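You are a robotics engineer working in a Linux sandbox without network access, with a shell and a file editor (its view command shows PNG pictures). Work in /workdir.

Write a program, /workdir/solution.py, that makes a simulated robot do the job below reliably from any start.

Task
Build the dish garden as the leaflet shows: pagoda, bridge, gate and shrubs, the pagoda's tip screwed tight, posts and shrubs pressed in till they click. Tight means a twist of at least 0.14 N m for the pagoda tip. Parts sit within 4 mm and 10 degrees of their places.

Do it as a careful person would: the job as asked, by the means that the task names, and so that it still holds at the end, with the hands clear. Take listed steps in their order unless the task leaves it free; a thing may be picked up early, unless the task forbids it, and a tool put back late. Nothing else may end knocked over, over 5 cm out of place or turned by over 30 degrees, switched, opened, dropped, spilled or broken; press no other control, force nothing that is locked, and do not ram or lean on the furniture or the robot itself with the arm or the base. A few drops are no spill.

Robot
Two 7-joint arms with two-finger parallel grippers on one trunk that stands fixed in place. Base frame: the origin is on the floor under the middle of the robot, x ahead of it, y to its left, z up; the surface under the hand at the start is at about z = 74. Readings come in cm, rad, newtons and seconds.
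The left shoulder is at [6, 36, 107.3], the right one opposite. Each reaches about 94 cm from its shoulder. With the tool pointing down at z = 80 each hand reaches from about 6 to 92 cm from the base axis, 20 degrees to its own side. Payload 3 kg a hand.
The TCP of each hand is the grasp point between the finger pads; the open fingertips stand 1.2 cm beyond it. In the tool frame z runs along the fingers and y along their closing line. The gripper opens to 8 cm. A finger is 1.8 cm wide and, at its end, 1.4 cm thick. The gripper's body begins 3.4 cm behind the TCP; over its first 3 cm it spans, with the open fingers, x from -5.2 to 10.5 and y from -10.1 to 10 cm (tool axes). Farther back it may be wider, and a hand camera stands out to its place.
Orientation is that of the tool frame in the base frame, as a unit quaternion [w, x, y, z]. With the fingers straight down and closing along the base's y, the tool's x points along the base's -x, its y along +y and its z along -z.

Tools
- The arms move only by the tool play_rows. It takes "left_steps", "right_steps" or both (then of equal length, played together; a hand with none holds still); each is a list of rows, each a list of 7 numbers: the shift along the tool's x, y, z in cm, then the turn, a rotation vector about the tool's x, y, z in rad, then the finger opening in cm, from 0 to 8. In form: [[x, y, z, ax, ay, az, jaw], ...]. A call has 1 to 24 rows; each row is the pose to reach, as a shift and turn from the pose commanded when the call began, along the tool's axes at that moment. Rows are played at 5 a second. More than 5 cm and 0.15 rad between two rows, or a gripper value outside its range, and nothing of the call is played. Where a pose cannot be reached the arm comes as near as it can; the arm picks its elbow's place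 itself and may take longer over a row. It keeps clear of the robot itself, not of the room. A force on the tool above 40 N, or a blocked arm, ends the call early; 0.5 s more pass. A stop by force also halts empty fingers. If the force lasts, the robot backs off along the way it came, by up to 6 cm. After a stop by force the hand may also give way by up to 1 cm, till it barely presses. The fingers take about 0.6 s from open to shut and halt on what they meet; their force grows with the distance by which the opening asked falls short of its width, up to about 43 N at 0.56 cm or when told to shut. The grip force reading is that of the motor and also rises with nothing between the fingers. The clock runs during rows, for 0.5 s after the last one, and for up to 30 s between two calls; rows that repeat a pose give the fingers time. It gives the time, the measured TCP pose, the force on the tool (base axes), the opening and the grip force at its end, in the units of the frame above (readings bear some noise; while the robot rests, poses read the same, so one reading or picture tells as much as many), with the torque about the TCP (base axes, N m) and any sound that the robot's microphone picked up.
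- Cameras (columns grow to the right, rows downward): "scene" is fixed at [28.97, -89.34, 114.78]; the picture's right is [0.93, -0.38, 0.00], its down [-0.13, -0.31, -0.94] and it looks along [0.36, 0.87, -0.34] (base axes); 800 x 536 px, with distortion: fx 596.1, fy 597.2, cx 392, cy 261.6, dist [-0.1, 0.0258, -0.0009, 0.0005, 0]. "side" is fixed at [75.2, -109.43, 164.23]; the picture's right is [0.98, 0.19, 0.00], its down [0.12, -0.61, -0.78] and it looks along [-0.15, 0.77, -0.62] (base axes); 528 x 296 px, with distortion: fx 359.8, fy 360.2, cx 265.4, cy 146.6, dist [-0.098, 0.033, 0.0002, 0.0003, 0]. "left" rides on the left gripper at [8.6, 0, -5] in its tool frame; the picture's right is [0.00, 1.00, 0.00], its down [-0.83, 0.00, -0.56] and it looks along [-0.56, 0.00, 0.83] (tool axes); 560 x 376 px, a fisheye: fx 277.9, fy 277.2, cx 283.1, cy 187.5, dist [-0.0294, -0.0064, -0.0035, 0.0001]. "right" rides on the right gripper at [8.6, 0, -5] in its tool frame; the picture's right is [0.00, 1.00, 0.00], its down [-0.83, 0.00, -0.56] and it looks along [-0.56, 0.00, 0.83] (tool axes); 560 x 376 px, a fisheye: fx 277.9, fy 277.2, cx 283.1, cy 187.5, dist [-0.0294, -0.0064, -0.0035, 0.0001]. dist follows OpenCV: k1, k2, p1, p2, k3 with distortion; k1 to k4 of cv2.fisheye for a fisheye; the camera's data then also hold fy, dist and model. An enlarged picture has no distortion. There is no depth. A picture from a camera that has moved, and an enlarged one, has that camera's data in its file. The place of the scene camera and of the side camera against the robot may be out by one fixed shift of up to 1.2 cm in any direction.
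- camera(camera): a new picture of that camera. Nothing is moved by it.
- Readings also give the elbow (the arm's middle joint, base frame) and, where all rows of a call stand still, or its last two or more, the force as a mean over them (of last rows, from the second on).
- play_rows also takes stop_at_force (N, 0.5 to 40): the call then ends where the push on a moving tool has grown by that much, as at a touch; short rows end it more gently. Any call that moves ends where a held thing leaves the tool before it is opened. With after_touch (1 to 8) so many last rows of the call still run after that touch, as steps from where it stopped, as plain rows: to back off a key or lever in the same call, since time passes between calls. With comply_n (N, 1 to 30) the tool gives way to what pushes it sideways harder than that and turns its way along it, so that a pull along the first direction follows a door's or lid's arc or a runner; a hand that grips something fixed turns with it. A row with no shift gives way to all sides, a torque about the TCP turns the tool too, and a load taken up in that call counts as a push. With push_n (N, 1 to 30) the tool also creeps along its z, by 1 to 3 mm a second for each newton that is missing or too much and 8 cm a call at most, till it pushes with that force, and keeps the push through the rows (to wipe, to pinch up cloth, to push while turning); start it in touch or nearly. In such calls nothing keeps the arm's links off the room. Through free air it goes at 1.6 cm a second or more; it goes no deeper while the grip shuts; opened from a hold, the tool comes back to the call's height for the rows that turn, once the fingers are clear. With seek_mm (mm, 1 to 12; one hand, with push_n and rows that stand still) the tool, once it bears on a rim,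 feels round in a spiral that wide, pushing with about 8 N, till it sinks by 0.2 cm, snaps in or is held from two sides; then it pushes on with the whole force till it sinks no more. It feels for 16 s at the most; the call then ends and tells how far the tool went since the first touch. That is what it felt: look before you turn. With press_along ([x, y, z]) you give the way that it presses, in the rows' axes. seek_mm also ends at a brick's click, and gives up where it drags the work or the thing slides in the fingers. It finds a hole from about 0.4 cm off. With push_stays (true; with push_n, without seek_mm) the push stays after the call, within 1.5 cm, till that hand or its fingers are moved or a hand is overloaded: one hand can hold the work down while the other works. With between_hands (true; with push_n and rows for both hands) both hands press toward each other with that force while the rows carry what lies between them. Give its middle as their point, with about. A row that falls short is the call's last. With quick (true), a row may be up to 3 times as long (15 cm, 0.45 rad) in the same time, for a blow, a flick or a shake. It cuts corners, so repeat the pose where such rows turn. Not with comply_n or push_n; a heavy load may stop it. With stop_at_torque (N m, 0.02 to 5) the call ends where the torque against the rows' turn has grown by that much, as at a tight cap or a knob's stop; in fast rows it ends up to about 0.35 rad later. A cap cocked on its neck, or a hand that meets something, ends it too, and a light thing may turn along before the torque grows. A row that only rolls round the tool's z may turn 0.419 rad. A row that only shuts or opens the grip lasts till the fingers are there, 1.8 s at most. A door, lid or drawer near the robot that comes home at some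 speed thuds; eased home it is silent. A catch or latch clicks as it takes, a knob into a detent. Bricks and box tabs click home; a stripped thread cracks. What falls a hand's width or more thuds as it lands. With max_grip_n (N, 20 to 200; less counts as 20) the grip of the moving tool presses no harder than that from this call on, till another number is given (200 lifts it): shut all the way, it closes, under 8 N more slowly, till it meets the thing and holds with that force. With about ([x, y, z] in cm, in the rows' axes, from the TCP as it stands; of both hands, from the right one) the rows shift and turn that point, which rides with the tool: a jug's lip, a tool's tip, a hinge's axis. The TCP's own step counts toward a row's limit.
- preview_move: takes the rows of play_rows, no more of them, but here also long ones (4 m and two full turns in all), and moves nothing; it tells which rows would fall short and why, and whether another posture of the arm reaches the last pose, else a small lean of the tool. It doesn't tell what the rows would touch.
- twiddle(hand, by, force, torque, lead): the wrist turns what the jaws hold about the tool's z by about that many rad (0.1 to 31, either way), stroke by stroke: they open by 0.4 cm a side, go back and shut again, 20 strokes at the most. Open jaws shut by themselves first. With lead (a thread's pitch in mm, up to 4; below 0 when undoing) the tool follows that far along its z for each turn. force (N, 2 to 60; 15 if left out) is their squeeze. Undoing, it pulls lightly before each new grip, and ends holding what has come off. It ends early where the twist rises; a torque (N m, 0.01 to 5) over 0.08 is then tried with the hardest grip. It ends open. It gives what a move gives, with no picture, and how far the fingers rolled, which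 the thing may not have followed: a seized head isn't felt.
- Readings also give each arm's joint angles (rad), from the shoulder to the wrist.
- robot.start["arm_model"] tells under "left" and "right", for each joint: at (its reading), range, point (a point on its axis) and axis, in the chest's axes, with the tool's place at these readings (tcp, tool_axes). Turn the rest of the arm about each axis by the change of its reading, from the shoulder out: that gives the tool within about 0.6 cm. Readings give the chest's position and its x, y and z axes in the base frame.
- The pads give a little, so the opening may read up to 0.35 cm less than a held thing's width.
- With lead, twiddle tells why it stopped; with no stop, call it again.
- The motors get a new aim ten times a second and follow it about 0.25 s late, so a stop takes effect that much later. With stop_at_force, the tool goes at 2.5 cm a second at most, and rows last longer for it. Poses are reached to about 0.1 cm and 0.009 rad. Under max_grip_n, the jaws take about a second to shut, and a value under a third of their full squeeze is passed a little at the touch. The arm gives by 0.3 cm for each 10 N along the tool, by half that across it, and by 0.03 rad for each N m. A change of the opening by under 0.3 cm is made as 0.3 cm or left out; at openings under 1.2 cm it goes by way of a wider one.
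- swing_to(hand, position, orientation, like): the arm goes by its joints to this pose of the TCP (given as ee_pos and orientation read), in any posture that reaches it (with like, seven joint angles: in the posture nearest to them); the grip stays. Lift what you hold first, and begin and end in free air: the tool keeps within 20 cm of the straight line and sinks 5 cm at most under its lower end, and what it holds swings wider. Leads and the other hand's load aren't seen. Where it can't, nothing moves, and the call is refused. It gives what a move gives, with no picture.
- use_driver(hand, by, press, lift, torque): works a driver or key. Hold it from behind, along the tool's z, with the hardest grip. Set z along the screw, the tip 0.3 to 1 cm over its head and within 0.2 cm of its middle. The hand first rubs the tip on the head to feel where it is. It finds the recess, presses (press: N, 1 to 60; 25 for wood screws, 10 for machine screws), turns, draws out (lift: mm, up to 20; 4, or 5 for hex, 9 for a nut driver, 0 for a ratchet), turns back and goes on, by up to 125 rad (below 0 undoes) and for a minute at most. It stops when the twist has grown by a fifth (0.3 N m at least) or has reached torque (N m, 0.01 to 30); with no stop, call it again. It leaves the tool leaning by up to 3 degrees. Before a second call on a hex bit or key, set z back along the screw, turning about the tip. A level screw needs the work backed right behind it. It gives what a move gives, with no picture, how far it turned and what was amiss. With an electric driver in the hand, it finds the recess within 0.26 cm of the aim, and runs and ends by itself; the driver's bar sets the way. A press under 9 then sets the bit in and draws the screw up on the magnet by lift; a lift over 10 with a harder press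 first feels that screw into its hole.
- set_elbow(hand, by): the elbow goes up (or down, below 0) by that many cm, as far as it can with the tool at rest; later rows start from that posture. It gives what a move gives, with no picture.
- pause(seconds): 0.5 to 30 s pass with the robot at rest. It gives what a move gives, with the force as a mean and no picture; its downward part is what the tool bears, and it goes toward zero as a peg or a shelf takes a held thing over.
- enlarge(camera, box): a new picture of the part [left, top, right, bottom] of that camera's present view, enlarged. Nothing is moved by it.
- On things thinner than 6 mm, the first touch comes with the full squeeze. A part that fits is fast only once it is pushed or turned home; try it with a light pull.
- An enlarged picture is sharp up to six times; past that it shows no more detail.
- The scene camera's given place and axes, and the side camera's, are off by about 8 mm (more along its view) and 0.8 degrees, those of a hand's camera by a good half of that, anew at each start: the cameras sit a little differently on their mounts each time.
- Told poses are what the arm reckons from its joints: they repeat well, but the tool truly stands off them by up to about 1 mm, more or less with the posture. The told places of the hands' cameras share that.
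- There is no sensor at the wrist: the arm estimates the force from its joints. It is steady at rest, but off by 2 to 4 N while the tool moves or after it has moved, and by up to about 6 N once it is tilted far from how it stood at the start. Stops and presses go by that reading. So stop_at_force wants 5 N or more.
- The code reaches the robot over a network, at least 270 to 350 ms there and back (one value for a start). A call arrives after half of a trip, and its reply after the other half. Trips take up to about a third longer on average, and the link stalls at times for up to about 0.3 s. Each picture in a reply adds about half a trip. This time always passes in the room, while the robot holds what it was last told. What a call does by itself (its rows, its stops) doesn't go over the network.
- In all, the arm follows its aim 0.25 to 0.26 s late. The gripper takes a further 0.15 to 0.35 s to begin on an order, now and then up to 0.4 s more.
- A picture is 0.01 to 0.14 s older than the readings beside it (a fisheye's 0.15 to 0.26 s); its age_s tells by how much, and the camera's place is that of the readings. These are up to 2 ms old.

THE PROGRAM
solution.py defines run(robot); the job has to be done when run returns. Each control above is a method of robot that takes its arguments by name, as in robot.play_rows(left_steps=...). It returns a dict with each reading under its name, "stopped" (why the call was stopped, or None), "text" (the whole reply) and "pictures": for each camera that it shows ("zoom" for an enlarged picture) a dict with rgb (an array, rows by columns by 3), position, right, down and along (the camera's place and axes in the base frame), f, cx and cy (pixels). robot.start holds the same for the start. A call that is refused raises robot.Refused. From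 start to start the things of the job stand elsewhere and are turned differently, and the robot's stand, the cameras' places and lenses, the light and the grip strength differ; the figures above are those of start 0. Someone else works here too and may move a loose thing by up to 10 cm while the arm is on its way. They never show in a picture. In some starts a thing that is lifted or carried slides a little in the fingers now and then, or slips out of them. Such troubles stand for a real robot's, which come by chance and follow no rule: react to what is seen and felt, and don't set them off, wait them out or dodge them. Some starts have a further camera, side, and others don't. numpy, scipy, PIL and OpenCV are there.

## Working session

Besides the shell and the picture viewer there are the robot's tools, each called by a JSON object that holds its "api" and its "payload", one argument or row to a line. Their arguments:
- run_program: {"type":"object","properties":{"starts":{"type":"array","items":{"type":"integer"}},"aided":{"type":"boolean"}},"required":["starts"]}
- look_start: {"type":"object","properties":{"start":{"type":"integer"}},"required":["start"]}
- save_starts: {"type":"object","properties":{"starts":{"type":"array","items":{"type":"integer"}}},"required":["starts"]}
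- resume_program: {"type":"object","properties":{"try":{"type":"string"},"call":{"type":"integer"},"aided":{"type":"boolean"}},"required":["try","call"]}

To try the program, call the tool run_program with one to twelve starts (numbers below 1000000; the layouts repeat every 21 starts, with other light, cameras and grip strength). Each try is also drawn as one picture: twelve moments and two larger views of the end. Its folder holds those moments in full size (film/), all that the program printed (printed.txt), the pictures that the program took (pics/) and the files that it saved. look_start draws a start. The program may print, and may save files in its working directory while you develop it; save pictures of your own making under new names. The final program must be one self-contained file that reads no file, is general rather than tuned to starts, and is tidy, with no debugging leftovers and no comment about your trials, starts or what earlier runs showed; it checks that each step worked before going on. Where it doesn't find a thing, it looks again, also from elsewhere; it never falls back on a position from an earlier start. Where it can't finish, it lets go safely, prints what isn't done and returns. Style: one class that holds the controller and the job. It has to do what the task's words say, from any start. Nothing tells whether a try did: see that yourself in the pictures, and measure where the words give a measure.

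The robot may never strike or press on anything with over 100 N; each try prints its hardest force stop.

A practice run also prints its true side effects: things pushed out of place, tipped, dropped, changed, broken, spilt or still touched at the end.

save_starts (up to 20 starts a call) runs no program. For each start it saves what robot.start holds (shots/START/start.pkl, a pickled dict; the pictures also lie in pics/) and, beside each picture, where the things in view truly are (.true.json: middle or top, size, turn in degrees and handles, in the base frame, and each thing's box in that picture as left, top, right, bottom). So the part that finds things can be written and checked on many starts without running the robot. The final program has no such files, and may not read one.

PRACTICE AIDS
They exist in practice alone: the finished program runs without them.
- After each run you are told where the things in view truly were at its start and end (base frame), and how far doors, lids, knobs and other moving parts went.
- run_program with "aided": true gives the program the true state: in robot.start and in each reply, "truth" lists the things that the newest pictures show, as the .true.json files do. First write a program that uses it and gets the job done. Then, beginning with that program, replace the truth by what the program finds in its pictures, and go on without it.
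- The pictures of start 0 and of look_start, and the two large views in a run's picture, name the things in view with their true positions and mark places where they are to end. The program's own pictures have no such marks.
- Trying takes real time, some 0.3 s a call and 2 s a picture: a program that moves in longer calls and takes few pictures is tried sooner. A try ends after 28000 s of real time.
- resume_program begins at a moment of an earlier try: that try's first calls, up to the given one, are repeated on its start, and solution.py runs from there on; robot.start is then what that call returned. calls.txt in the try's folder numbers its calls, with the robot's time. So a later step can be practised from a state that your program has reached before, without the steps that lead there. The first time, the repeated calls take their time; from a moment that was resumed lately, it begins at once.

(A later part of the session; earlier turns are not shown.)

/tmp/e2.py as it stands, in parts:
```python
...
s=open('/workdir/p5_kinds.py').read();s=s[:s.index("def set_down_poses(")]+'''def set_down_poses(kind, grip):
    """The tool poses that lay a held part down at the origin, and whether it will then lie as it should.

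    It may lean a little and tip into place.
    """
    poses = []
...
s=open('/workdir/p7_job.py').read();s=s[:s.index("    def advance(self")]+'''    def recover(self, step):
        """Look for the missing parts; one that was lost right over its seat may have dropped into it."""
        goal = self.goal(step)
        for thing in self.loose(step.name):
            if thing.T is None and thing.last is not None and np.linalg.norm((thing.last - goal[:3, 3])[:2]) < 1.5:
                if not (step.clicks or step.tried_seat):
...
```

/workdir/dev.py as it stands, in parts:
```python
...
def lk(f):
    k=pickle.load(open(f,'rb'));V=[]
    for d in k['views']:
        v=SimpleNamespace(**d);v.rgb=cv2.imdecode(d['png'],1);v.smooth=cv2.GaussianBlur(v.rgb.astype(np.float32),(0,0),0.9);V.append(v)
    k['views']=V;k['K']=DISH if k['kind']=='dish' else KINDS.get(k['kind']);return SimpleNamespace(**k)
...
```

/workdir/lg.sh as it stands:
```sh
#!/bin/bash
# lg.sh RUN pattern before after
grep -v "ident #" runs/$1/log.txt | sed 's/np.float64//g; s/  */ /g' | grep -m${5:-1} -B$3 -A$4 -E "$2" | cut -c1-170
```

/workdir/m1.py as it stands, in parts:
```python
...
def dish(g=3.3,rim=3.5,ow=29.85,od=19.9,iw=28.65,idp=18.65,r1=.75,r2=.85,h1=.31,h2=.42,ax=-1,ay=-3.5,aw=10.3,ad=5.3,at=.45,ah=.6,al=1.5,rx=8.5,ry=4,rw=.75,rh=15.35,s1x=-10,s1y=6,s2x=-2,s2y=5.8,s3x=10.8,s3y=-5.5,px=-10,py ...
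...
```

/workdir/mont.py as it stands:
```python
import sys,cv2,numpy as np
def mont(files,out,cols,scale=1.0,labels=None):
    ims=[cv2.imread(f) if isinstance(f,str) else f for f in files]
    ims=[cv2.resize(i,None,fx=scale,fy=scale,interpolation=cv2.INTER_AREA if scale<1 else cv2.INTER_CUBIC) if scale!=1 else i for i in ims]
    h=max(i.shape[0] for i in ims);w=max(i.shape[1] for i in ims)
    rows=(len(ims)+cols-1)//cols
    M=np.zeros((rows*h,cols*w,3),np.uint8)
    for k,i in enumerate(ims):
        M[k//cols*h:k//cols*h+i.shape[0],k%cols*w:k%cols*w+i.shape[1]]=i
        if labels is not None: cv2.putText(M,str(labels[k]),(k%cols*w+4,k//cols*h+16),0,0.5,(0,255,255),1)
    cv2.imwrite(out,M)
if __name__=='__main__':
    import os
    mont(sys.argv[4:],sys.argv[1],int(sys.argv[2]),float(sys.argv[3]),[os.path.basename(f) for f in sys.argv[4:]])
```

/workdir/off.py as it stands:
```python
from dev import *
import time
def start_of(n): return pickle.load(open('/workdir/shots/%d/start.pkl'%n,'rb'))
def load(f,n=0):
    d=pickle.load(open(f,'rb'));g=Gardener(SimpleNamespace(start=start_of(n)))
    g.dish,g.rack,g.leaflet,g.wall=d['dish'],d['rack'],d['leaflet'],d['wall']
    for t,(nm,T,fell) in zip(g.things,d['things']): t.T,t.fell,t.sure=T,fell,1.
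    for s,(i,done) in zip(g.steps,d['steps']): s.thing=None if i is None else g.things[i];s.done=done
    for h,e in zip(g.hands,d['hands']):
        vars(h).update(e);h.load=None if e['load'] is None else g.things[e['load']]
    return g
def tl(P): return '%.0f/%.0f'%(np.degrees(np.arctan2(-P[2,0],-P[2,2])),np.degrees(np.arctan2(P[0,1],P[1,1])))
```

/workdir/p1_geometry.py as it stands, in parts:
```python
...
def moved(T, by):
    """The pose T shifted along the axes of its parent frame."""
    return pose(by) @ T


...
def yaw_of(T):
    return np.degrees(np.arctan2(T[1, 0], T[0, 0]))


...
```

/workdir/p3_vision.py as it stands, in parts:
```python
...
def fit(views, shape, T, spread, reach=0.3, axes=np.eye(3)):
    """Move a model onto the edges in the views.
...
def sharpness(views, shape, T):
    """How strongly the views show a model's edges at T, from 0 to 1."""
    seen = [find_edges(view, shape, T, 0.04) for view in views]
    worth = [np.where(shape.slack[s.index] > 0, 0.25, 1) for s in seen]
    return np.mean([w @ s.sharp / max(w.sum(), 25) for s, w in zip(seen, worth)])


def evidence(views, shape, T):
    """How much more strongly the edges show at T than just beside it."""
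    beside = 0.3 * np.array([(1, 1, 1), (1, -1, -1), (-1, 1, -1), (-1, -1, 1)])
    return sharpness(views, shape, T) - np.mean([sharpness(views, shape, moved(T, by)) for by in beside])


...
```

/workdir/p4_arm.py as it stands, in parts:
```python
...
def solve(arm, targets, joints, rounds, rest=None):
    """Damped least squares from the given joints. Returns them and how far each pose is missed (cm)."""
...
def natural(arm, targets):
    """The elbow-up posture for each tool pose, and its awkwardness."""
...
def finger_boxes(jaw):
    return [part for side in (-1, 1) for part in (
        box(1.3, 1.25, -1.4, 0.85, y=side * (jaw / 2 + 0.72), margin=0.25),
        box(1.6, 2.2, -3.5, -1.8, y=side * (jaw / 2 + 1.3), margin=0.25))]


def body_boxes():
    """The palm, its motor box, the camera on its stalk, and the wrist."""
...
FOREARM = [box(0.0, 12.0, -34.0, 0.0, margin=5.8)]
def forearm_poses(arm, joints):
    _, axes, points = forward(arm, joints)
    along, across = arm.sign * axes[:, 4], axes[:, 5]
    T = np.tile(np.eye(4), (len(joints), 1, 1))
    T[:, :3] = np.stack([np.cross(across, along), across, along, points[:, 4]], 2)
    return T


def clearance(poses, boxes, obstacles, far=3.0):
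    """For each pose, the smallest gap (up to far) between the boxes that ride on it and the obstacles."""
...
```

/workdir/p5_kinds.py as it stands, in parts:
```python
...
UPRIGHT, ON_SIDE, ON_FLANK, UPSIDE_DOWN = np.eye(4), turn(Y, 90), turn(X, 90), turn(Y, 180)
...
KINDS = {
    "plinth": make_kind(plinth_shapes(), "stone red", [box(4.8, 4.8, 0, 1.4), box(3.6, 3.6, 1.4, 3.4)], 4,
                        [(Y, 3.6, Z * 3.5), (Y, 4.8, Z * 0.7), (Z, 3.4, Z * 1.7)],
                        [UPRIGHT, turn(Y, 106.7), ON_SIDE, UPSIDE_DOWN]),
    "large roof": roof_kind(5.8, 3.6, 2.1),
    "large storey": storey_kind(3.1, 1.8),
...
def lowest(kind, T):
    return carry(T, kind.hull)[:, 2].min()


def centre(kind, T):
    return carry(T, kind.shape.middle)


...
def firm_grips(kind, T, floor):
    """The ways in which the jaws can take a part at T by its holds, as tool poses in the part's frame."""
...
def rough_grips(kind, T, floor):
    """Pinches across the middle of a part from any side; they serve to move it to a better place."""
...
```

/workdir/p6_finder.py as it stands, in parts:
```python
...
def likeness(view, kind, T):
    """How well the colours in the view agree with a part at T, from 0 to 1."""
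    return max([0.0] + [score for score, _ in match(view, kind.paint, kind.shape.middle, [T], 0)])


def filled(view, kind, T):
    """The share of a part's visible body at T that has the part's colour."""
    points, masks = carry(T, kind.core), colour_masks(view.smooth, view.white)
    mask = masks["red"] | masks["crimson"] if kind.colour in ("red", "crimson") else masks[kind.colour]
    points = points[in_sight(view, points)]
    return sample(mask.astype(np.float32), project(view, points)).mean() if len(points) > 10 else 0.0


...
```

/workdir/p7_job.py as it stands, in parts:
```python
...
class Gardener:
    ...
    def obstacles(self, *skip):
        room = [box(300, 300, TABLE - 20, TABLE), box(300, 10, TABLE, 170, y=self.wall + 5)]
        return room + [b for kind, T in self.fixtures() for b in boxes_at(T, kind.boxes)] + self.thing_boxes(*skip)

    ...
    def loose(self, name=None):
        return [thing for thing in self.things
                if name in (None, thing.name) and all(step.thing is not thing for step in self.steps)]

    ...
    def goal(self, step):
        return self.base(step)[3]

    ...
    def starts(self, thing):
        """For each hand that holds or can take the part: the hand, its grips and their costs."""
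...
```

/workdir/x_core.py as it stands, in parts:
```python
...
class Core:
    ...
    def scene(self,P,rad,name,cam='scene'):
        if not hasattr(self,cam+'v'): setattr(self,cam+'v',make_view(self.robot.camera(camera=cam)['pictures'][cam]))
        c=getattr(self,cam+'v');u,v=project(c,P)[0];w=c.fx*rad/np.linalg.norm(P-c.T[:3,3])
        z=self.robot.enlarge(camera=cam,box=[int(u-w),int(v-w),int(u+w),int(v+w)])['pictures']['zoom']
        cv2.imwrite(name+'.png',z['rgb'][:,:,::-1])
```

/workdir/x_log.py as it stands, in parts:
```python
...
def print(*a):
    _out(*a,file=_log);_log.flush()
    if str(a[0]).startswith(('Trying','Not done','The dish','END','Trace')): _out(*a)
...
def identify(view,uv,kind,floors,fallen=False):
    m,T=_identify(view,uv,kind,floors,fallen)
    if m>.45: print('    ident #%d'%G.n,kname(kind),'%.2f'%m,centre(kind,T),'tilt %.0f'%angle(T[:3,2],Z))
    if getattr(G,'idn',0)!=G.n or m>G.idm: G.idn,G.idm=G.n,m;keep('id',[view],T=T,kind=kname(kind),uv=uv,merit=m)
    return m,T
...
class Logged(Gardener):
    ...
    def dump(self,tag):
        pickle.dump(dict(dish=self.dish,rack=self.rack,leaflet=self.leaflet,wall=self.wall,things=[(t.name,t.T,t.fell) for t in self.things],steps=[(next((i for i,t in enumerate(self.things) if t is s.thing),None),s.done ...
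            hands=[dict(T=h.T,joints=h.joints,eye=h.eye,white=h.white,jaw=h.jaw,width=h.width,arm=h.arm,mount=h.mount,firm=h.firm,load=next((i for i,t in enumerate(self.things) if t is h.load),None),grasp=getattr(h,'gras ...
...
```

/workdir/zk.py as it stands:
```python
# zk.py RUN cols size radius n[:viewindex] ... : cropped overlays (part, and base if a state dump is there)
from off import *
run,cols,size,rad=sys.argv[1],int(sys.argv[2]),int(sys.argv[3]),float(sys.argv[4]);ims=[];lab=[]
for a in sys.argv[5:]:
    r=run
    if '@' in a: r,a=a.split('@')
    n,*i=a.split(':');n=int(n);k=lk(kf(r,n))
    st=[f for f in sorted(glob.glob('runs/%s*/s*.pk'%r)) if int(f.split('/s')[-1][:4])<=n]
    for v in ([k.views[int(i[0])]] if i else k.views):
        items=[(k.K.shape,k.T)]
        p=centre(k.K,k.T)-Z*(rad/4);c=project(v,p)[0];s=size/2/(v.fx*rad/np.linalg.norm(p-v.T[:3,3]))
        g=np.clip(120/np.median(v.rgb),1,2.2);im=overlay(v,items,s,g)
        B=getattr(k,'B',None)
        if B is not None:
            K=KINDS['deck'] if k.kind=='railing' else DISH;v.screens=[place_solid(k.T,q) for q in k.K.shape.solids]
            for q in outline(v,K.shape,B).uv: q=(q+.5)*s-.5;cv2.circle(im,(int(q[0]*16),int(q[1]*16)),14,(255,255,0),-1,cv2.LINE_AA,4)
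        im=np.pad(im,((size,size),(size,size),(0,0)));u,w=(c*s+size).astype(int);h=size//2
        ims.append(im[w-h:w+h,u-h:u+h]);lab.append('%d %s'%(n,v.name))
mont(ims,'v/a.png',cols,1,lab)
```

```bash
cd /workdir && ./lg.sh 035_start1 "medium roof has turned" 8 16; echo; ./lg.sh 035_start2 "tip was not caught" 4 5;  ./lg.sh 035_start2 "deck is no longer" 3 7; echo; ./lg.sh 035_start3 "did not get" 3 6; echo; ./lg.sh 035_start5 "roof shifted" 6 24
```

```text
 reg D 0.30 [0.01 0.01 0. ] | r 0.68 [-0.02 -0.13 0.03] | l 0.28 [-0.02 0.02 0.02] ang 65
 check #153 True ev 0.60 fill 1.00 0.81 [ 0.04 -0.05 -0.05] 0.4
== #153 t325 medium roof plan 1.18 right w4.7 -48/61 seat -48/-91 0.5s
 confirm #156 medium roof 0.83 d [0.02 0.18 0. ] 0.2
 held #161 True r 0.47 w 4.64 d(tool) [ 0.04 0.1 -0.05] [ 0.03 -0.16 -0.02]
 plan 0.47 right w4.6 -48/61 seat -48/-91 0.0s
 reg D 0.27 [ 0.01 -0.02 -0. ] | r 0.50 [ 0. -0.13 -0.01] | l 0.24 [-0.02 0.03 0.01] ang 72
 held #165 True r 0.26 l 0.22 w 4.64 d(tool) [-0.01 0.02 0.41] [-0.02 15.74 0.04]
Trying again: the medium roof has turned in the fingers.
 plan 3.12 right w4.6 -48/-91 rest -32/-0 [ 58.85 -30.13 75.82] 1.2s
 #167 r [ 58.89 -30.14 80.93] F [ 1. -0.6 0. ] w 3.16 | the held thing left the tool; the commanded pose | thud
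 LOSE #168 medium roof [ 59.04 -30.02 80.04]
Trying again: the medium roof slipped out of the fingers.
 find_parts #172 []
== #172 t375 medium roof plan 11.74 right w4.7 -28/-3 hand over 76/-90 [51.92 -0.33 99.97] 7.4s
 confirm #174 medium roof 1.00 d [0.01 0.02 0. ] 0.0
 held #179 True r 0.77 w 4.7 d(tool) [ 0.03 0.13 -0.03] [-0.09 -0.27 0.09]
 plan 11.39 right w4.7 -28/-3 hand over -31/17 [51.94 -0.32 99.98] 2.0s
 held #183 True l 0.21 r 0.77 w 4.7 d(tool) [0.01 0.07 0.07] [-0.04 0.26 0.01]
 held #189 True l 0.41 w 4.64 d(tool) [0.34 0.02 0.04] [ 0.04 0.28 -0.01]
 plan 4.58 left w4.6 83/103 rest -15/30 [38.27 14.82 75.51] 1.1s
 confirm #196 medium roof 0.29 d [-0.01 0.09 0. ] 0.0
 LOSE #196 medium roof [37.98 14.96 74.97]
Trying again: the medium roof did not stay as it was put down.
 find_parts #200 []

 check #204 True ev 0.48 fill 0.35 0.06 [-0.01 -0.05 -0.04] 0.7
== #204 t443 tip plan 8.10 right w3.4 -0/-75 rest 0/91 [ 67.46 -27.47 75.3 ] ROUGH 4.8s
 confirm #206 tip 0.99 d [-0. -0. 0.] 0.4
 LOSE #211 tip [ 65.71 -16.31 75.08]
Trying again: the tip was not caught.
 find_parts #222 [('green shrub', (0.41))]
== #222 t492 tip plan 1.38 left w2.1 -42/146 seat 62/90 0.7s
 confirm #226 tip 0.98 d [-0.09 0.05 -0. ] 0.5
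 held #231 True l 0.71 w 1.97 d(tool) [ 0.01 -0.15 -0.01] [-0. -0.05 0. ]
 plan 0.85 left w2.0 -42/146 seat 62/90 0.0s
== #262 t664 deck plan 1.40 left w5.0 -0/106 seat 0/90 0.3s
 confirm #265 deck 0.48 d [-0.1 -0.03 0. ] 0.0
 LOSE #265 deck [56.52 32.96 75.2 ]
Trying again: the deck is no longer where it was.
 find_parts #278 [('green shrub', (0.41))]
== #278 t707 deck plan 1.40 left w5.0 -0/106 seat 0/90 0.3s
 confirm #280 deck 0.45 d [-0.13 -0.02 0. ] 0.1
 LOSE #280 deck [56.54 32.95 75.2 ]
Trying again: the deck is no longer where it was.
 find_parts #293 [('green shrub', (0.41))]
== #293 t750 deck plan 1.40 left w5.0 -0/106 seat 0/90 0.3s

 withdraw left 1
 UNWIND right [ 68.06 -37.95 106.02] [-0.08 0.23 0.05 1.8 -0.01 1.12 -0.03]
 #60 r [ 49.97 -28.04 107.95] F [-1.9 0.7 0.2] w 8.01 | | 
Trying again: the right hand did not get to its place.
== #60 t117 plinth plan 12.30 right w7.0 37/-30 rest 32/-145 [ 68. -42. 75.88] ROUGH 1.9s
 withdraw left 1
 UNWIND right [ 49.98 -28. 107.99] [ 0.17 -0.31 0.01 2.38 0. 1.07 0.18]
 #63 r [ 49.99 -27.99 107.97] F [-1.5 0.9 0.4] w 8.01 | | 
Trying again: the right hand did not get to its place.
== #63 t127 plinth plan 13.80 right w7.0 37/-30 rest 32/-145 [ 68. -42. 75.88] ROUGH 1.7s

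 lower left 0.28 [ 0.01 -0.03] calls 4 F [ 2. -0.3 1.9]
 reg D 0.61 [-0.03 -0.05 -0. ] | r 0.77 [-0.01 -0.01 0.01] | l 0.50 [ 0.06 0.04 -0.01] ang 61
 check #85 True ev 0.55 fill 0.78 0.45 [ 0.05 -0.04 -0.03] 0.2
== #85 t147 large roof plan 1.42 right w5.8 -42/-88 seat -42/-92 0.4s
 confirm #87 large roof 0.94 d [-0.02 0.06 0. ] 0.0
 #91 r [ 79.45 -59.24 79.55] F [ 1.8 -1.1 -1. ] w 5.25 | the held thing left the tool; the commanded pose | 
Trying again: the large roof shifted in the fingers.
 plan 0.85 right w0.9 -42/-88 seat -42/-92 0.0s
 LOSE #93 large roof [ 75.84 -18.28 93.48]
Trying again: the large roof slipped out of the fingers.
 reg D 0.63 [ 0.01 0.01 -0. ] | r 0.71 [-0.03 -0. 0.02] | l 0.58 [ 0.04 0.03 -0.01] ang 62
 check #95 False ev 0.11 fill 0.03 0.01 [-0.03 -0.08 -0.24] 4.6
 reg D 0.60 [-0.01 0.03 -0. ] | r 0.59 [-0.04 -0.03 -0. ] | l 0.72 [ 0.05 0.03 -0.01] ang 79
 check #99 False ev -0.00 fill 0.02 0.16 [ 0.01 -0.04 0.04] 1.6
 reg D 0.55 [-0.01 0. -0. ] | r 0.58 [-0.02 -0.04 0. ] | l 0.73 [ 0.07 0.02 -0.01] ang 109
 check #102 False ev 0.07 fill 0.01 0.20 [-0.04 -0.12 0.06] 2.8
 reg D 0.33 [-0.01 -0.06 -0. ] | r 0.28 [-0.02 0.01 0.01] | l 0.71 [ 0.08 0.05 -0.03] ang 43
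 check #105 False ev 0.01 fill 0.01 0.14 [0.02 0.19 0.11] 2.0
 LOSE #105 large roof [ 75.89 -18.29 81.75]
Trying again: the large roof is not in its place.
 find_parts #129 [('large roof', (0.49))]
== #129 t218 large roof plan 1.40 right w5.8 -28/-89 seat 62/-92 0.4s
 withdraw left 1
 confirm #134 large roof 0.40 d [-0.23 -0.94 0. ] 0.0
 LOSE #134 large roof [49.44 15.88 76.9 ]
Trying again: the large roof is no longer where it was.
 withdraw right 1
 find_parts #163 [('large roof', (0.61))]
== #163 t279 large roof plan 1.40 right w5.8 -28/-89 seat 62/-92 0.4s
 confirm #167 large roof 0.41 d [ 0.8 -1.11 0. ] 0.1
 LOSE #167 large roof [45.1 16.2 76.9]
```

```bash
cd /workdir && python3 zk.py 035_start0 6 250 4.5 158 167 184 189 294 298 514 518 035_start1@165 035_start1@196 035_start2@265 035_start5@134
```

```text
(no output)
```

View /workdir/v/a.png

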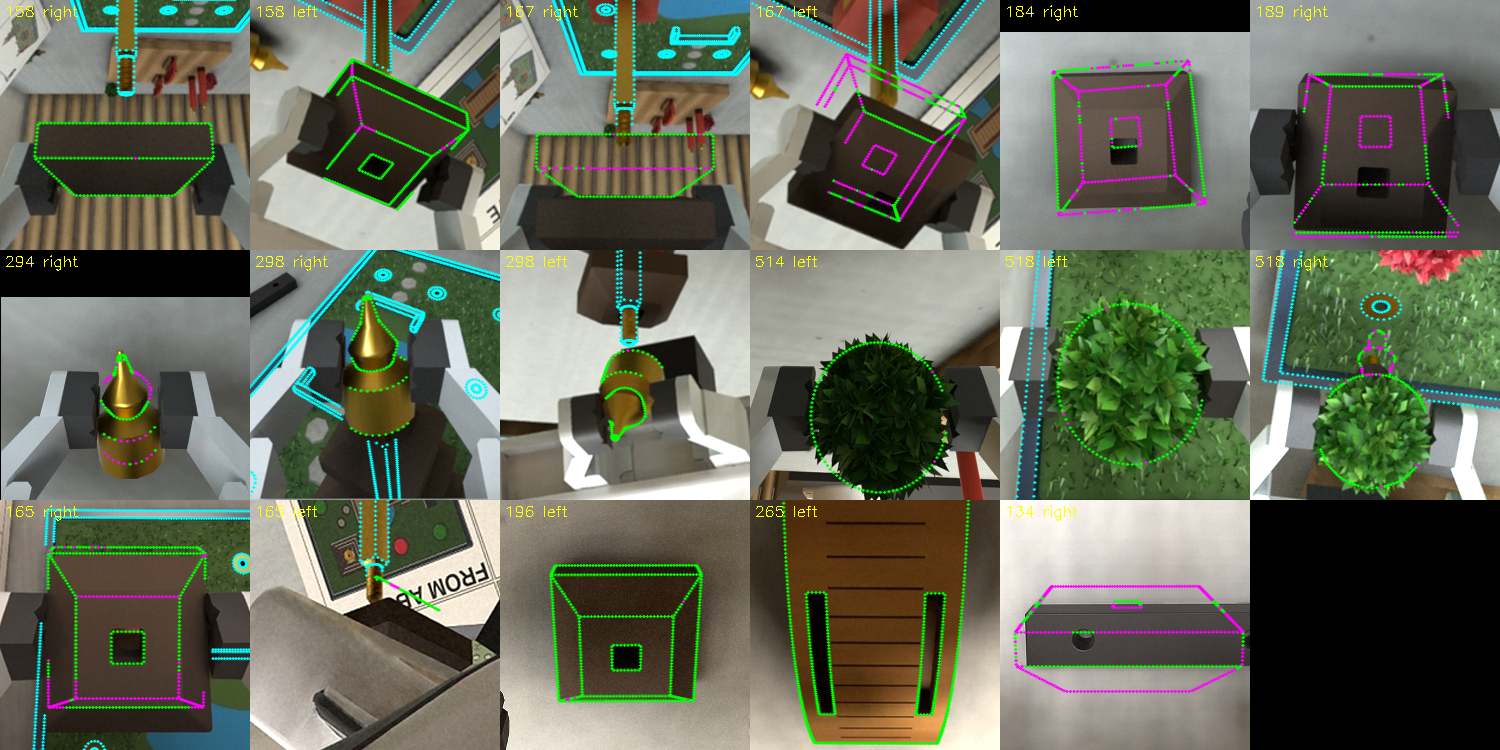

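```bash
cd /workdir && cat > why.py <<'E'
from off import *
def why(g,h,t,poses,widths,rise,top=8):
    obs=g.obstacles(t);rows=[]
    for P,w in zip(poses,widths):
        Ps=[P,moved(P,Z*rise/2),moved(P,Z*rise)];j,c=natural(h.arm,Ps);miss=solve(h.arm,np.array(Ps),j,0)[1].max()
        b=clearance(Ps,body_boxes(),obs,1.5).min();f=clearance(Ps,finger_boxes(w+.7),obs,.5).min();a=clearance(forearm_poses(h.arm,j),FOREARM,obs).min()
        score=min(b,1)+min(f*3,0)+min(a,0)-miss-(0 if np.isfinite(c).all() else .5)
        k=np.argmin([clearance(Ps,body_boxes(),[o],1.5).min() for o in obs]);kb=np.argmin([clearance(Ps,[o],obs,1.5).min() for o in body_boxes()])
        rows.append((score,'%s %s w%.1f body %.2f (part %d vs %s) fing %.2f arm %.2f post %.1f miss %.2f j %s'%(h.name[0],tl(P),w,b,kb,np.round(obs[k][0][:3,3]),f,a,c.max(),miss,np.round(j[0],1))))
    for r in sorted(rows,key=lambda r:-r[0])[:top]: print('  ',r[1])
if __name__=='__main__':
  for r in sys.argv[1:]:
    g=load(sorted(glob.glob('runs/%s/s*_adv.pk'%r))[-1]);s=next(s for s in g.steps if not s.done)
    print(r,'dish',g.dish[:2,3],'leaflet',g.leaflet[:2,3],'%.0f'%yaw_of(g.leaflet),'wall',g.wall)
    for t in g.loose(s.name)[:1]:
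        print(t.name,centre(t.kind,t.T),'axis',t.T[:3,2],'x',t.T[:3,0],[(h.name,len(G),'%.1f'%c.min()) for h,G,c in g.starts(t)]);fl=lowest(t.kind,t.T)
        G=firm_grips(t.kind,t.T,fl)+rough_grips(t.kind,t.T,fl);h=g.hands[int(t.T[1,3]<0)]
        why(g,h,t,[t.T@q.pose for q in G],[q.width for q in G],5,5)
        if s.name=='railing':
          for h in g.hands: G=firm_grips(t.kind,UPRIGHT,-9);why(g,h,t,[g.goal(s)@q.pose for q in G],[q.width for q in G],3,3)
E
python3 why.py 035_start4 035_start7 035_start11 035_start3
```

```text
035_start4 dish [68.549  3.666] leaflet [85.305 -1.158] -90 wall 64.5
red shrub [94.399 29.199 75.893] axis [-0.282 -0.959 -0.   ] x [ 0.  0. -1.] []
   l -42/-165 w6.4 body -0.38 (part 0 vs [93. -1. 87.]) fing 0.50 arm -0.73 post 2.1 miss 0.00 j [ 0.   1.5  0.1  0.6  0.2  0.3 -3.6]
   l 37/0 w6.2 body -1.30 (part 1 vs [93. -1. 87.]) fing 0.50 arm 1.67 post 1.3 miss 0.00 j [ 0.1  1.5 -0.   0.6 -0.1  0.4  0.2]
   l -42/-180 w6.2 body -1.30 (part 1 vs [93. -1. 87.]) fing 0.50 arm 0.14 post 1.4 miss 0.00 j [ 0.1  1.5 -0.1  0.7 -0.1  0.2 -3. ]
   l -42/165 w4.8 body -2.40 (part 1 vs [93. -1. 87.]) fing 0.50 arm 1.69 post 1.5 miss 0.00 j [ 0.2  1.5 -0.2  0.6 -0.3  0.3 -2.4]
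   l -48/165 w4.8 body -2.40 (part 1 vs [93. -1. 87.]) fing 0.50 arm -0.57 post 2.1 miss 0.00 j [ 0.2  1.5 -0.4  0.7 -0.3  0.2 -2.2]
035_start7 dish [73.199  4.413] leaflet [85.785 -1.133] -90 wall 64.5
small storey [ 81.367 -13.689  74.8  ] axis [-0. -0.  1.] x [0.998 0.059 0.   ] []
   r 37/-60 w3.5 body -0.98 (part 0 vs [93. -1. 87.]) fing 0.08 arm 3.00 post 0.8 miss 0.00 j [-0.1  1.1  0.4  1.4  0.4  0.3 -1.4]
   r 28/-60 w3.5 body -1.23 (part 0 vs [93. -1. 87.]) fing 0.13 arm 3.00 post 0.1 miss 0.00 j [ 0.1  1.1  0.3  1.3  0.3  0.4 -1.2]
   r 28/-45 w3.5 body -0.19 (part 0 vs [77. -4. 81.]) fing -0.45 arm 3.00 post 0.7 miss 0.00 j [ 0.1  1.1  0.2  1.4  0.2  0.3 -0.8]
   r 0/-135 w3.5 body -1.47 (part 0 vs [93. -1. 87.]) fing -0.05 arm 3.00 post 0.0 miss 0.00 j [ 0.3  1.3  0.   0.8  0.   1.  -2.1]
   r -0/45 w3.5 body -1.47 (part 0 vs [93. -1. 87.]) fing -0.05 arm 3.00 post 0.0 miss 0.00 j [0.3 1.3 0.  0.8 0.  1.  1.1]
035_start11 dish [76.4   -1.267] leaflet [90.486 -7.83 ] -91 wall 59.5
railing [87.84  22.492 78.071] axis [ 0. -0.  1.] x [-0.012 -1.    -0.   ] []
   l 15/45 w2.9 body -0.87 (part 3 vs [81. 32. 79.]) fing -0.22 arm 3.00 post 0.1 miss 0.00 j [ 0.1  1.3  0.1  0.8  0.1  0.8 -0.7]
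   l 15/-45 w2.9 body -2.00 (part 0 vs [81. 26. 79.]) fing -0.17 arm 2.57 post inf miss 2.09 j [ 0.2  1.5 -0.1  0.5 -0.1  1.1  1.1]
   l -15/135 w2.9 body -2.00 (part 0 vs [81. 26. 79.]) fing -0.17 arm 2.57 post inf miss 2.13 j [ 0.2  1.5 -0.1  0.5 -0.1  1.1 -2.1]
   l -15/-135 w2.9 body -0.65 (part 2 vs [81. 26. 79.]) fing -0.22 arm 3.00 post inf miss 4.00 j [-0.   1.3  0.3  0.8 -0.2  0.9 -3.6]
   l -15/-89 w0.5 body 0.35 (part 1 vs [81. 26. 79.]) fing 0.50 arm 3.00 post inf miss 9.35 j [0.1 1.5 0.2 0.5 0.1 1.3 1.6]
   l 15/82 w0.5 body 1.01 (part 6 vs [71.  7. 92.]) fing 0.46 arm 0.42 post 0.0 miss 0.00 j [ 0.4  1.2  0.1  0.9  0.2  0.9 -1.1]
   l 15/82 w0.5 body 1.39 (part 5 vs [71.  7. 89.]) fing 0.46 arm -0.04 post 0.2 miss 0.00 j [ 0.4  1.3  0.1  0.7  0.2  1.  -1.1]
   l -15/-98 w0.5 body 1.50 (part 0 vs [ 0.  0. 64.]) fing 0.46 arm -0.04 post inf miss 0.10 j [0.4 1.3 0.1 0.7 0.2 1.  2.1]
   r 0/82 w0.5 body 1.50 (part 0 vs [ 0.  0. 64.]) fing 0.50 arm 3.00 post 0.5 miss 0.00 j [ 0.4  1.2 -0.   0.8 -0.   1.1  1.9]
   r -0/-98 w0.5 body 1.50 (part 0 vs [ 0.  0. 64.]) fing 0.50 arm 3.00 post 0.0 miss 0.00 j [ 0.4  1.2 -0.   0.8 -0.   1.1 -1.3]
   r -0/-98 w0.5 body 1.50 (part 0 vs [ 0.  0. 64.]) fing 0.50 arm 3.00 post 0.2 miss 0.00 j [ 0.4  1.2 -0.   0.8 -0.   1.1 -1.3]
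035_start3 dish [60.105  0.909] leaflet [85.382 -1.048] -90 wall 64.5
plinth [ 91.596 -28.574  75.7  ] axis [-0.  0.  1.] x [ 0.43   0.903 -0.   ] [('right', 2, '7.7')]
   r 37/-30 w7.0 body 0.51 (part 0 vs [93. -1. 87.]) fing 0.28 arm 3.00 post 0.5 miss 0.00 j [-0.1  1.4  0.3  0.9  0.3  0.3 -0.8]
   r 28/-30 w7.0 body -0.05 (part 0 vs [93. -1. 87.]) fing 0.28 arm 3.00 post 0.3 miss 0.00 j [ 0.   1.4  0.1  0.7  0.2  0.6 -0.7]
   r -53/165 w7.1 body -0.39 (part 0 vs [93. -1. 87.]) fing 0.17 arm -0.19 post 2.8 miss 0.00 j [-0.1  1.4  0.4  1.  -0.1 -0.2 -3.6]
   r -42/165 w7.1 body -0.88 (part 0 vs [93. -1. 87.]) fing 0.11 arm 3.00 post 2.1 miss 0.00 j [-0.   1.3  0.2  1.   0.1  0.1 -3.6]
   r 37/-45 w5.5 body -0.99 (part 3 vs [ 83. -40.  75.]) fing 0.28 arm 3.00 post 0.5 miss 0.00 j [-0.1  1.4  0.3  0.7  0.4  0.6 -1.2]
```

```bash
cd /workdir && python3 - <<'E'
import cv2,glob
from mont import mont
ims=[cv2.imread(glob.glob('shots/%d/pics/*scene.png'%s)[0]) for s in (4,7,11,3)]
mont([im[60:480,120:760] for im in ims],'v/a.png',2,1,['4','7','11','3'])
E
```

```text
(no output)
```

View /workdir/v/a.png

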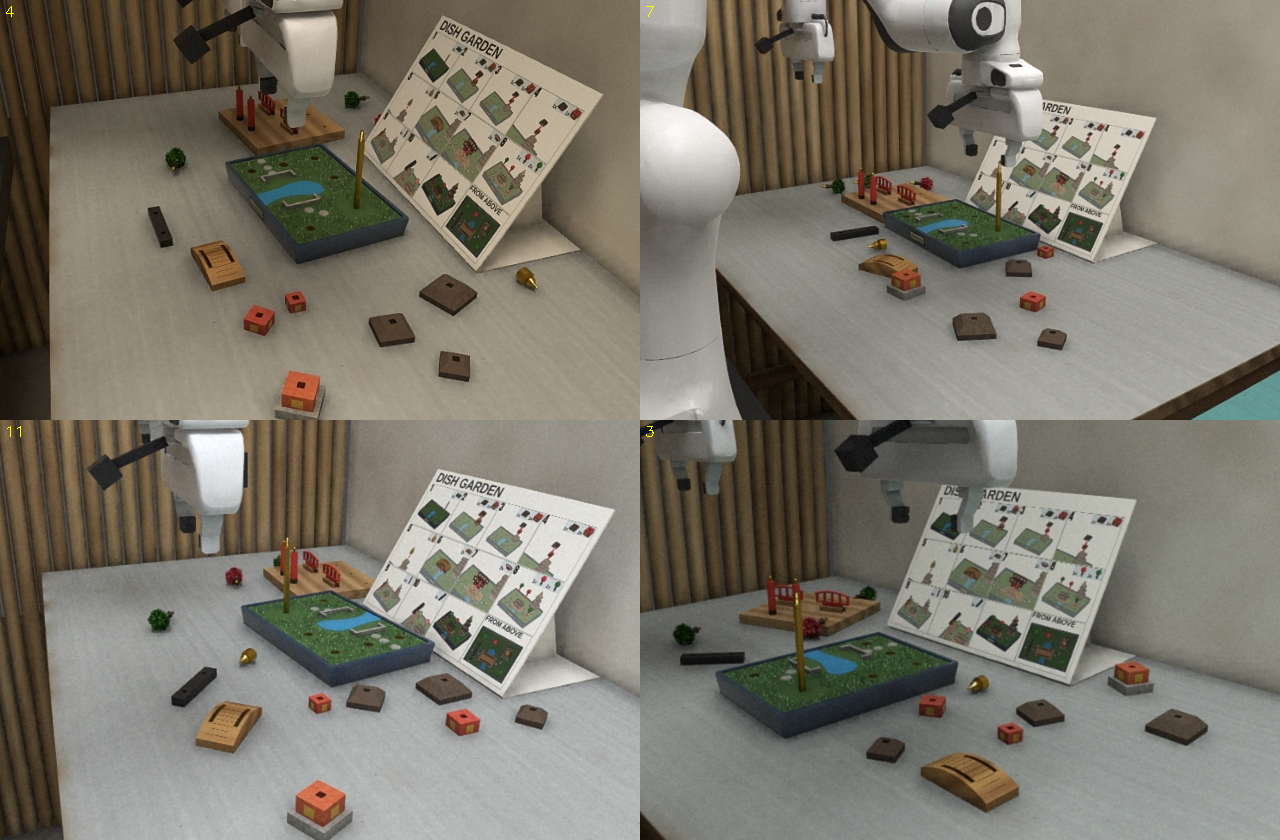

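```bash
cd /workdir && cat tr.py | head -20; cat > t12.py <<'E'
# features of every candidate that refine tries on the first-round identification views
from off import *
import tr
NM={'pagoda plinth':'plinth','bridge deck':'deck','gate lintel':'lintel','pagoda tip':'tip','gate post':'post','bridge railing':'railing'}
rows=[]
for r in sorted(glob.glob('runs/035*'))[int(sys.argv[1])::2]:
    s=int(r.split('start')[1]);first=sorted(glob.glob(r+'/s*_parts.pk'))[0];g=load(first);n0=int(first.split('/s')[-1][:4])
    tru=[(t.name,centre(t.kind,t.T)) for t in g.things if t.T is not None]
    for f in sorted(glob.glob(r+'/k*_id.pk')):
        if int(f.split('/k')[-1][:4])>n0: continue
        k=lk(f);v=k.views[0]
        if k.K is None: continue
        for name,K in KINDS.items():
            if K.colour!=k.K.colour: continue
            for fallen in ((False,True) if K.colour in('dark','red') and int(f[-7])%2 else (False,)):
                m,T=identify(v,k.uv,K,g.floors,fallen)
                if T is None: continue
                ok=any(n==name and np.linalg.norm(c-centre(K,T))<.5 for n,c in tru)
                sh=fit([v],K.shape,T,(1e-3,)*6,.04)[1]
                rows.append((f[5:],name,ok,fallen,m,sh,evidence([v],K.shape,T),likeness(v,K,T),filled(v,K,T),sharpness([v],K.shape,T)))
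pickle.dump(rows,open('/tmp/rows%s.pk'%sys.argv[1],'wb'))
E
export OMP_NUM_THREADS=1 OPENBLAS_NUM_THREADS=1; (time python3 t12.py 0) 2>&1 | tail -3 & python3 t12.py 1; wait; cat > t13.py <<'E'
import pickle,numpy as np
R=sum([pickle.load(open('/tmp/rows%d.pk'%i,'rb')) for i in (0,1)],[])
for n in sorted({r[1] for r in R}):
    for ok in (True,False):
        A=np.array([r[4:] for r in R if r[1]==n and r[2]==ok])
        if len(A): print('%-13s'%n,ok,'%3d'%len(A),*['%s %s'%(l,' '.join('%.2f'%x for x in np.percentile(A[:,i],(0,15,50) if ok else (50,85,100)))) for i,l in enumerate(('| merit','| share','| ev','| like','| fill'))])
E
python3 t13.py
```

```text
import json,glob,pickle
def truth(s):
    T={}
    for f in glob.glob(f'/workdir/shots/{s}/pics/*.true.json'):
        for t in json.load(open(f))['things']:
            T[(t['name'],tuple(t['centre']))]=t
    return [t for k,t in sorted(T.items())]
real	3m20.636s
user	2m57.820s
sys	0m8.224s
deck          True   8 | merit 1.00 1.00 1.00 | share 1.00 1.00 1.00 | ev 0.22 0.36 0.60 | like 0.82 0.83 0.88 | fill 0.87 0.88 0.92
green shrub   True  16 | merit 0.41 0.80 0.86 | share 0.56 0.86 0.95 | ev 0.07 0.46 0.56 | like 0.57 0.70 0.75 | fill 0.75 0.85 0.89
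green shrub   False   1 | merit 0.38 0.38 0.38 | share 0.60 0.60 0.60 | ev 0.10 0.10 0.10 | like 0.50 0.50 0.50 | fill 0.97 0.97 0.97
large roof    True  13 | merit 0.47 0.82 0.94 | share 0.75 0.92 0.94 | ev 0.31 0.44 0.47 | like 0.50 0.70 0.91 | fill 0.69 0.97 0.99
large roof    False  52 | merit 0.31 0.46 0.57 | share 0.52 0.65 0.74 | ev 0.08 0.18 0.29 | like 0.49 0.67 0.71 | fill 0.71 0.86 1.00
large storey  True  11 | merit 0.98 0.99 1.00 | share 0.99 0.99 1.00 | ev 0.56 0.56 0.58 | like 0.80 0.81 0.84 | fill 0.92 0.93 0.94
large storey  False  24 | merit 0.39 0.43 0.48 | share 0.61 0.69 0.73 | ev 0.16 0.19 0.24 | like 0.54 0.57 0.59 | fill 0.88 1.00 1.00
lintel        True  17 | merit 0.72 0.75 0.91 | share 0.95 0.98 0.99 | ev 0.48 0.54 0.65 | like 0.59 0.60 0.73 | fill 1.00 1.00 1.00
lintel        False  24 | merit 0.34 0.46 0.68 | share 0.64 0.81 0.85 | ev 0.14 0.33 0.34 | like 0.41 0.55 0.72 | fill 0.82 0.92 0.94
medium roof   True  16 | merit 0.69 0.90 0.93 | share 0.87 0.91 0.93 | ev 0.47 0.48 0.53 | like 0.63 0.75 0.88 | fill 0.98 0.99 1.00
medium roof   False  49 | merit 0.40 0.48 0.59 | share 0.60 0.71 0.81 | ev 0.15 0.22 0.37 | like 0.49 0.62 0.72 | fill 0.81 1.00 1.00
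plinth        True  12 | merit 0.95 0.97 0.99 | share 0.96 0.97 0.99 | ev 0.40 0.51 0.55 | like 0.83 0.83 0.85 | fill 0.67 0.69 0.72
plinth        False  20 | merit 0.36 0.42 0.45 | share 0.53 0.60 0.61 | ev 0.09 0.13 0.18 | like 0.57 0.60 0.62 | fill 0.55 0.59 0.62
post          False   9 | merit 0.23 0.28 0.35 | share 0.49 0.62 0.75 | ev 0.14 0.16 0.16 | like 0.36 0.38 0.38 | fill 0.65 0.67 0.69
railing       False  22 | merit 0.28 0.33 0.34 | share 0.49 0.52 0.67 | ev 0.05 0.08 0.09 | like 0.43 0.51 0.53 | fill 0.75 0.78 0.85
red shrub     True   8 | merit 0.73 0.74 0.80 | share 0.83 0.88 0.93 | ev 0.37 0.43 0.54 | like 0.65 0.67 0.69 | fill 0.88 0.93 0.95
small roof    True  11 | merit 0.89 0.89 0.92 | share 0.88 0.89 0.92 | ev 0.48 0.49 0.51 | like 0.80 0.82 0.89 | fill 0.99 0.99 1.00
small roof    False  55 | merit 0.35 0.43 0.65 | share 0.63 0.74 0.88 | ev 0.16 0.26 0.38 | like 0.48 0.53 0.72 | fill 0.98 1.00 1.00
small storey  True  12 | merit 0.94 0.96 1.00 | share 0.98 0.98 1.00 | ev 0.48 0.52 0.55 | like 0.78 0.79 0.81 | fill 0.93 0.93 0.95
small storey  False  23 | merit 0.34 0.41 0.46 | share 0.61 0.68 0.74 | ev 0.16 0.25 0.30 | like 0.47 0.53 0.56 | fill 0.99 1.00 1.00
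tip           True   8 | merit 0.83 0.87 0.94 | share 0.96 0.98 0.99 | ev 0.34 0.41 0.52 | like 0.67 0.70 0.76 | fill 0.83 0.86 0.97
tip           False   7 | merit 0.30 0.31 0.33 | share 0.73 0.76 0.77 | ev 0.12 0.20 0.38 | like 0.35 0.40 0.43 | fill 0.60 0.64 0.79
```

```bash
cd /workdir && ls && wc -l p*.py x_log.py && cat build.py
```

```text
ba.py
ba2.py
build.py
dev.py
dishviews.pkl
eye0.pkl
lg.sh
lib0.py
m1.py
m2.py
m3.py
m4.py
mont.py
off.py
old
ortho.py
p1_geometry.py
p2_shapes.py
p3_vision.py
p4_arm.py
p5_kinds.py
p6_finder.py
p7_job.py
pics
pr.sh
runs
shots
sk.py
solution.py
start0
sub.py
t1.py
t10.py
t11.py
t12.py
t13.py
t2.py
t3.py
t4.py
t5.py
t6.py
t7.py
t8.py
t9.py
t_clear.py
tr.py
v
why.py
x_a.py
x_b.py
x_const.py
x_core.py
x_g.py
x_h.py
x_kin.py
x_log.py
x_survey.py
zk.py
   103 p1_geometry.py
   155 p2_shapes.py
   219 p3_vision.py
   169 p4_arm.py
   196 p5_kinds.py
   224 p6_finder.py
   832 p7_job.py
   101 x_log.py
  1999 total
import glob,sys
s=''.join(open(f).read() for f in sorted(glob.glob('/workdir/p[0-9]_*.py')))
for f in sys.argv[1:]: s+='\n\n'+open(f).read()
open('/workdir/solution.py','w').write(s.rstrip()+'\n')
```

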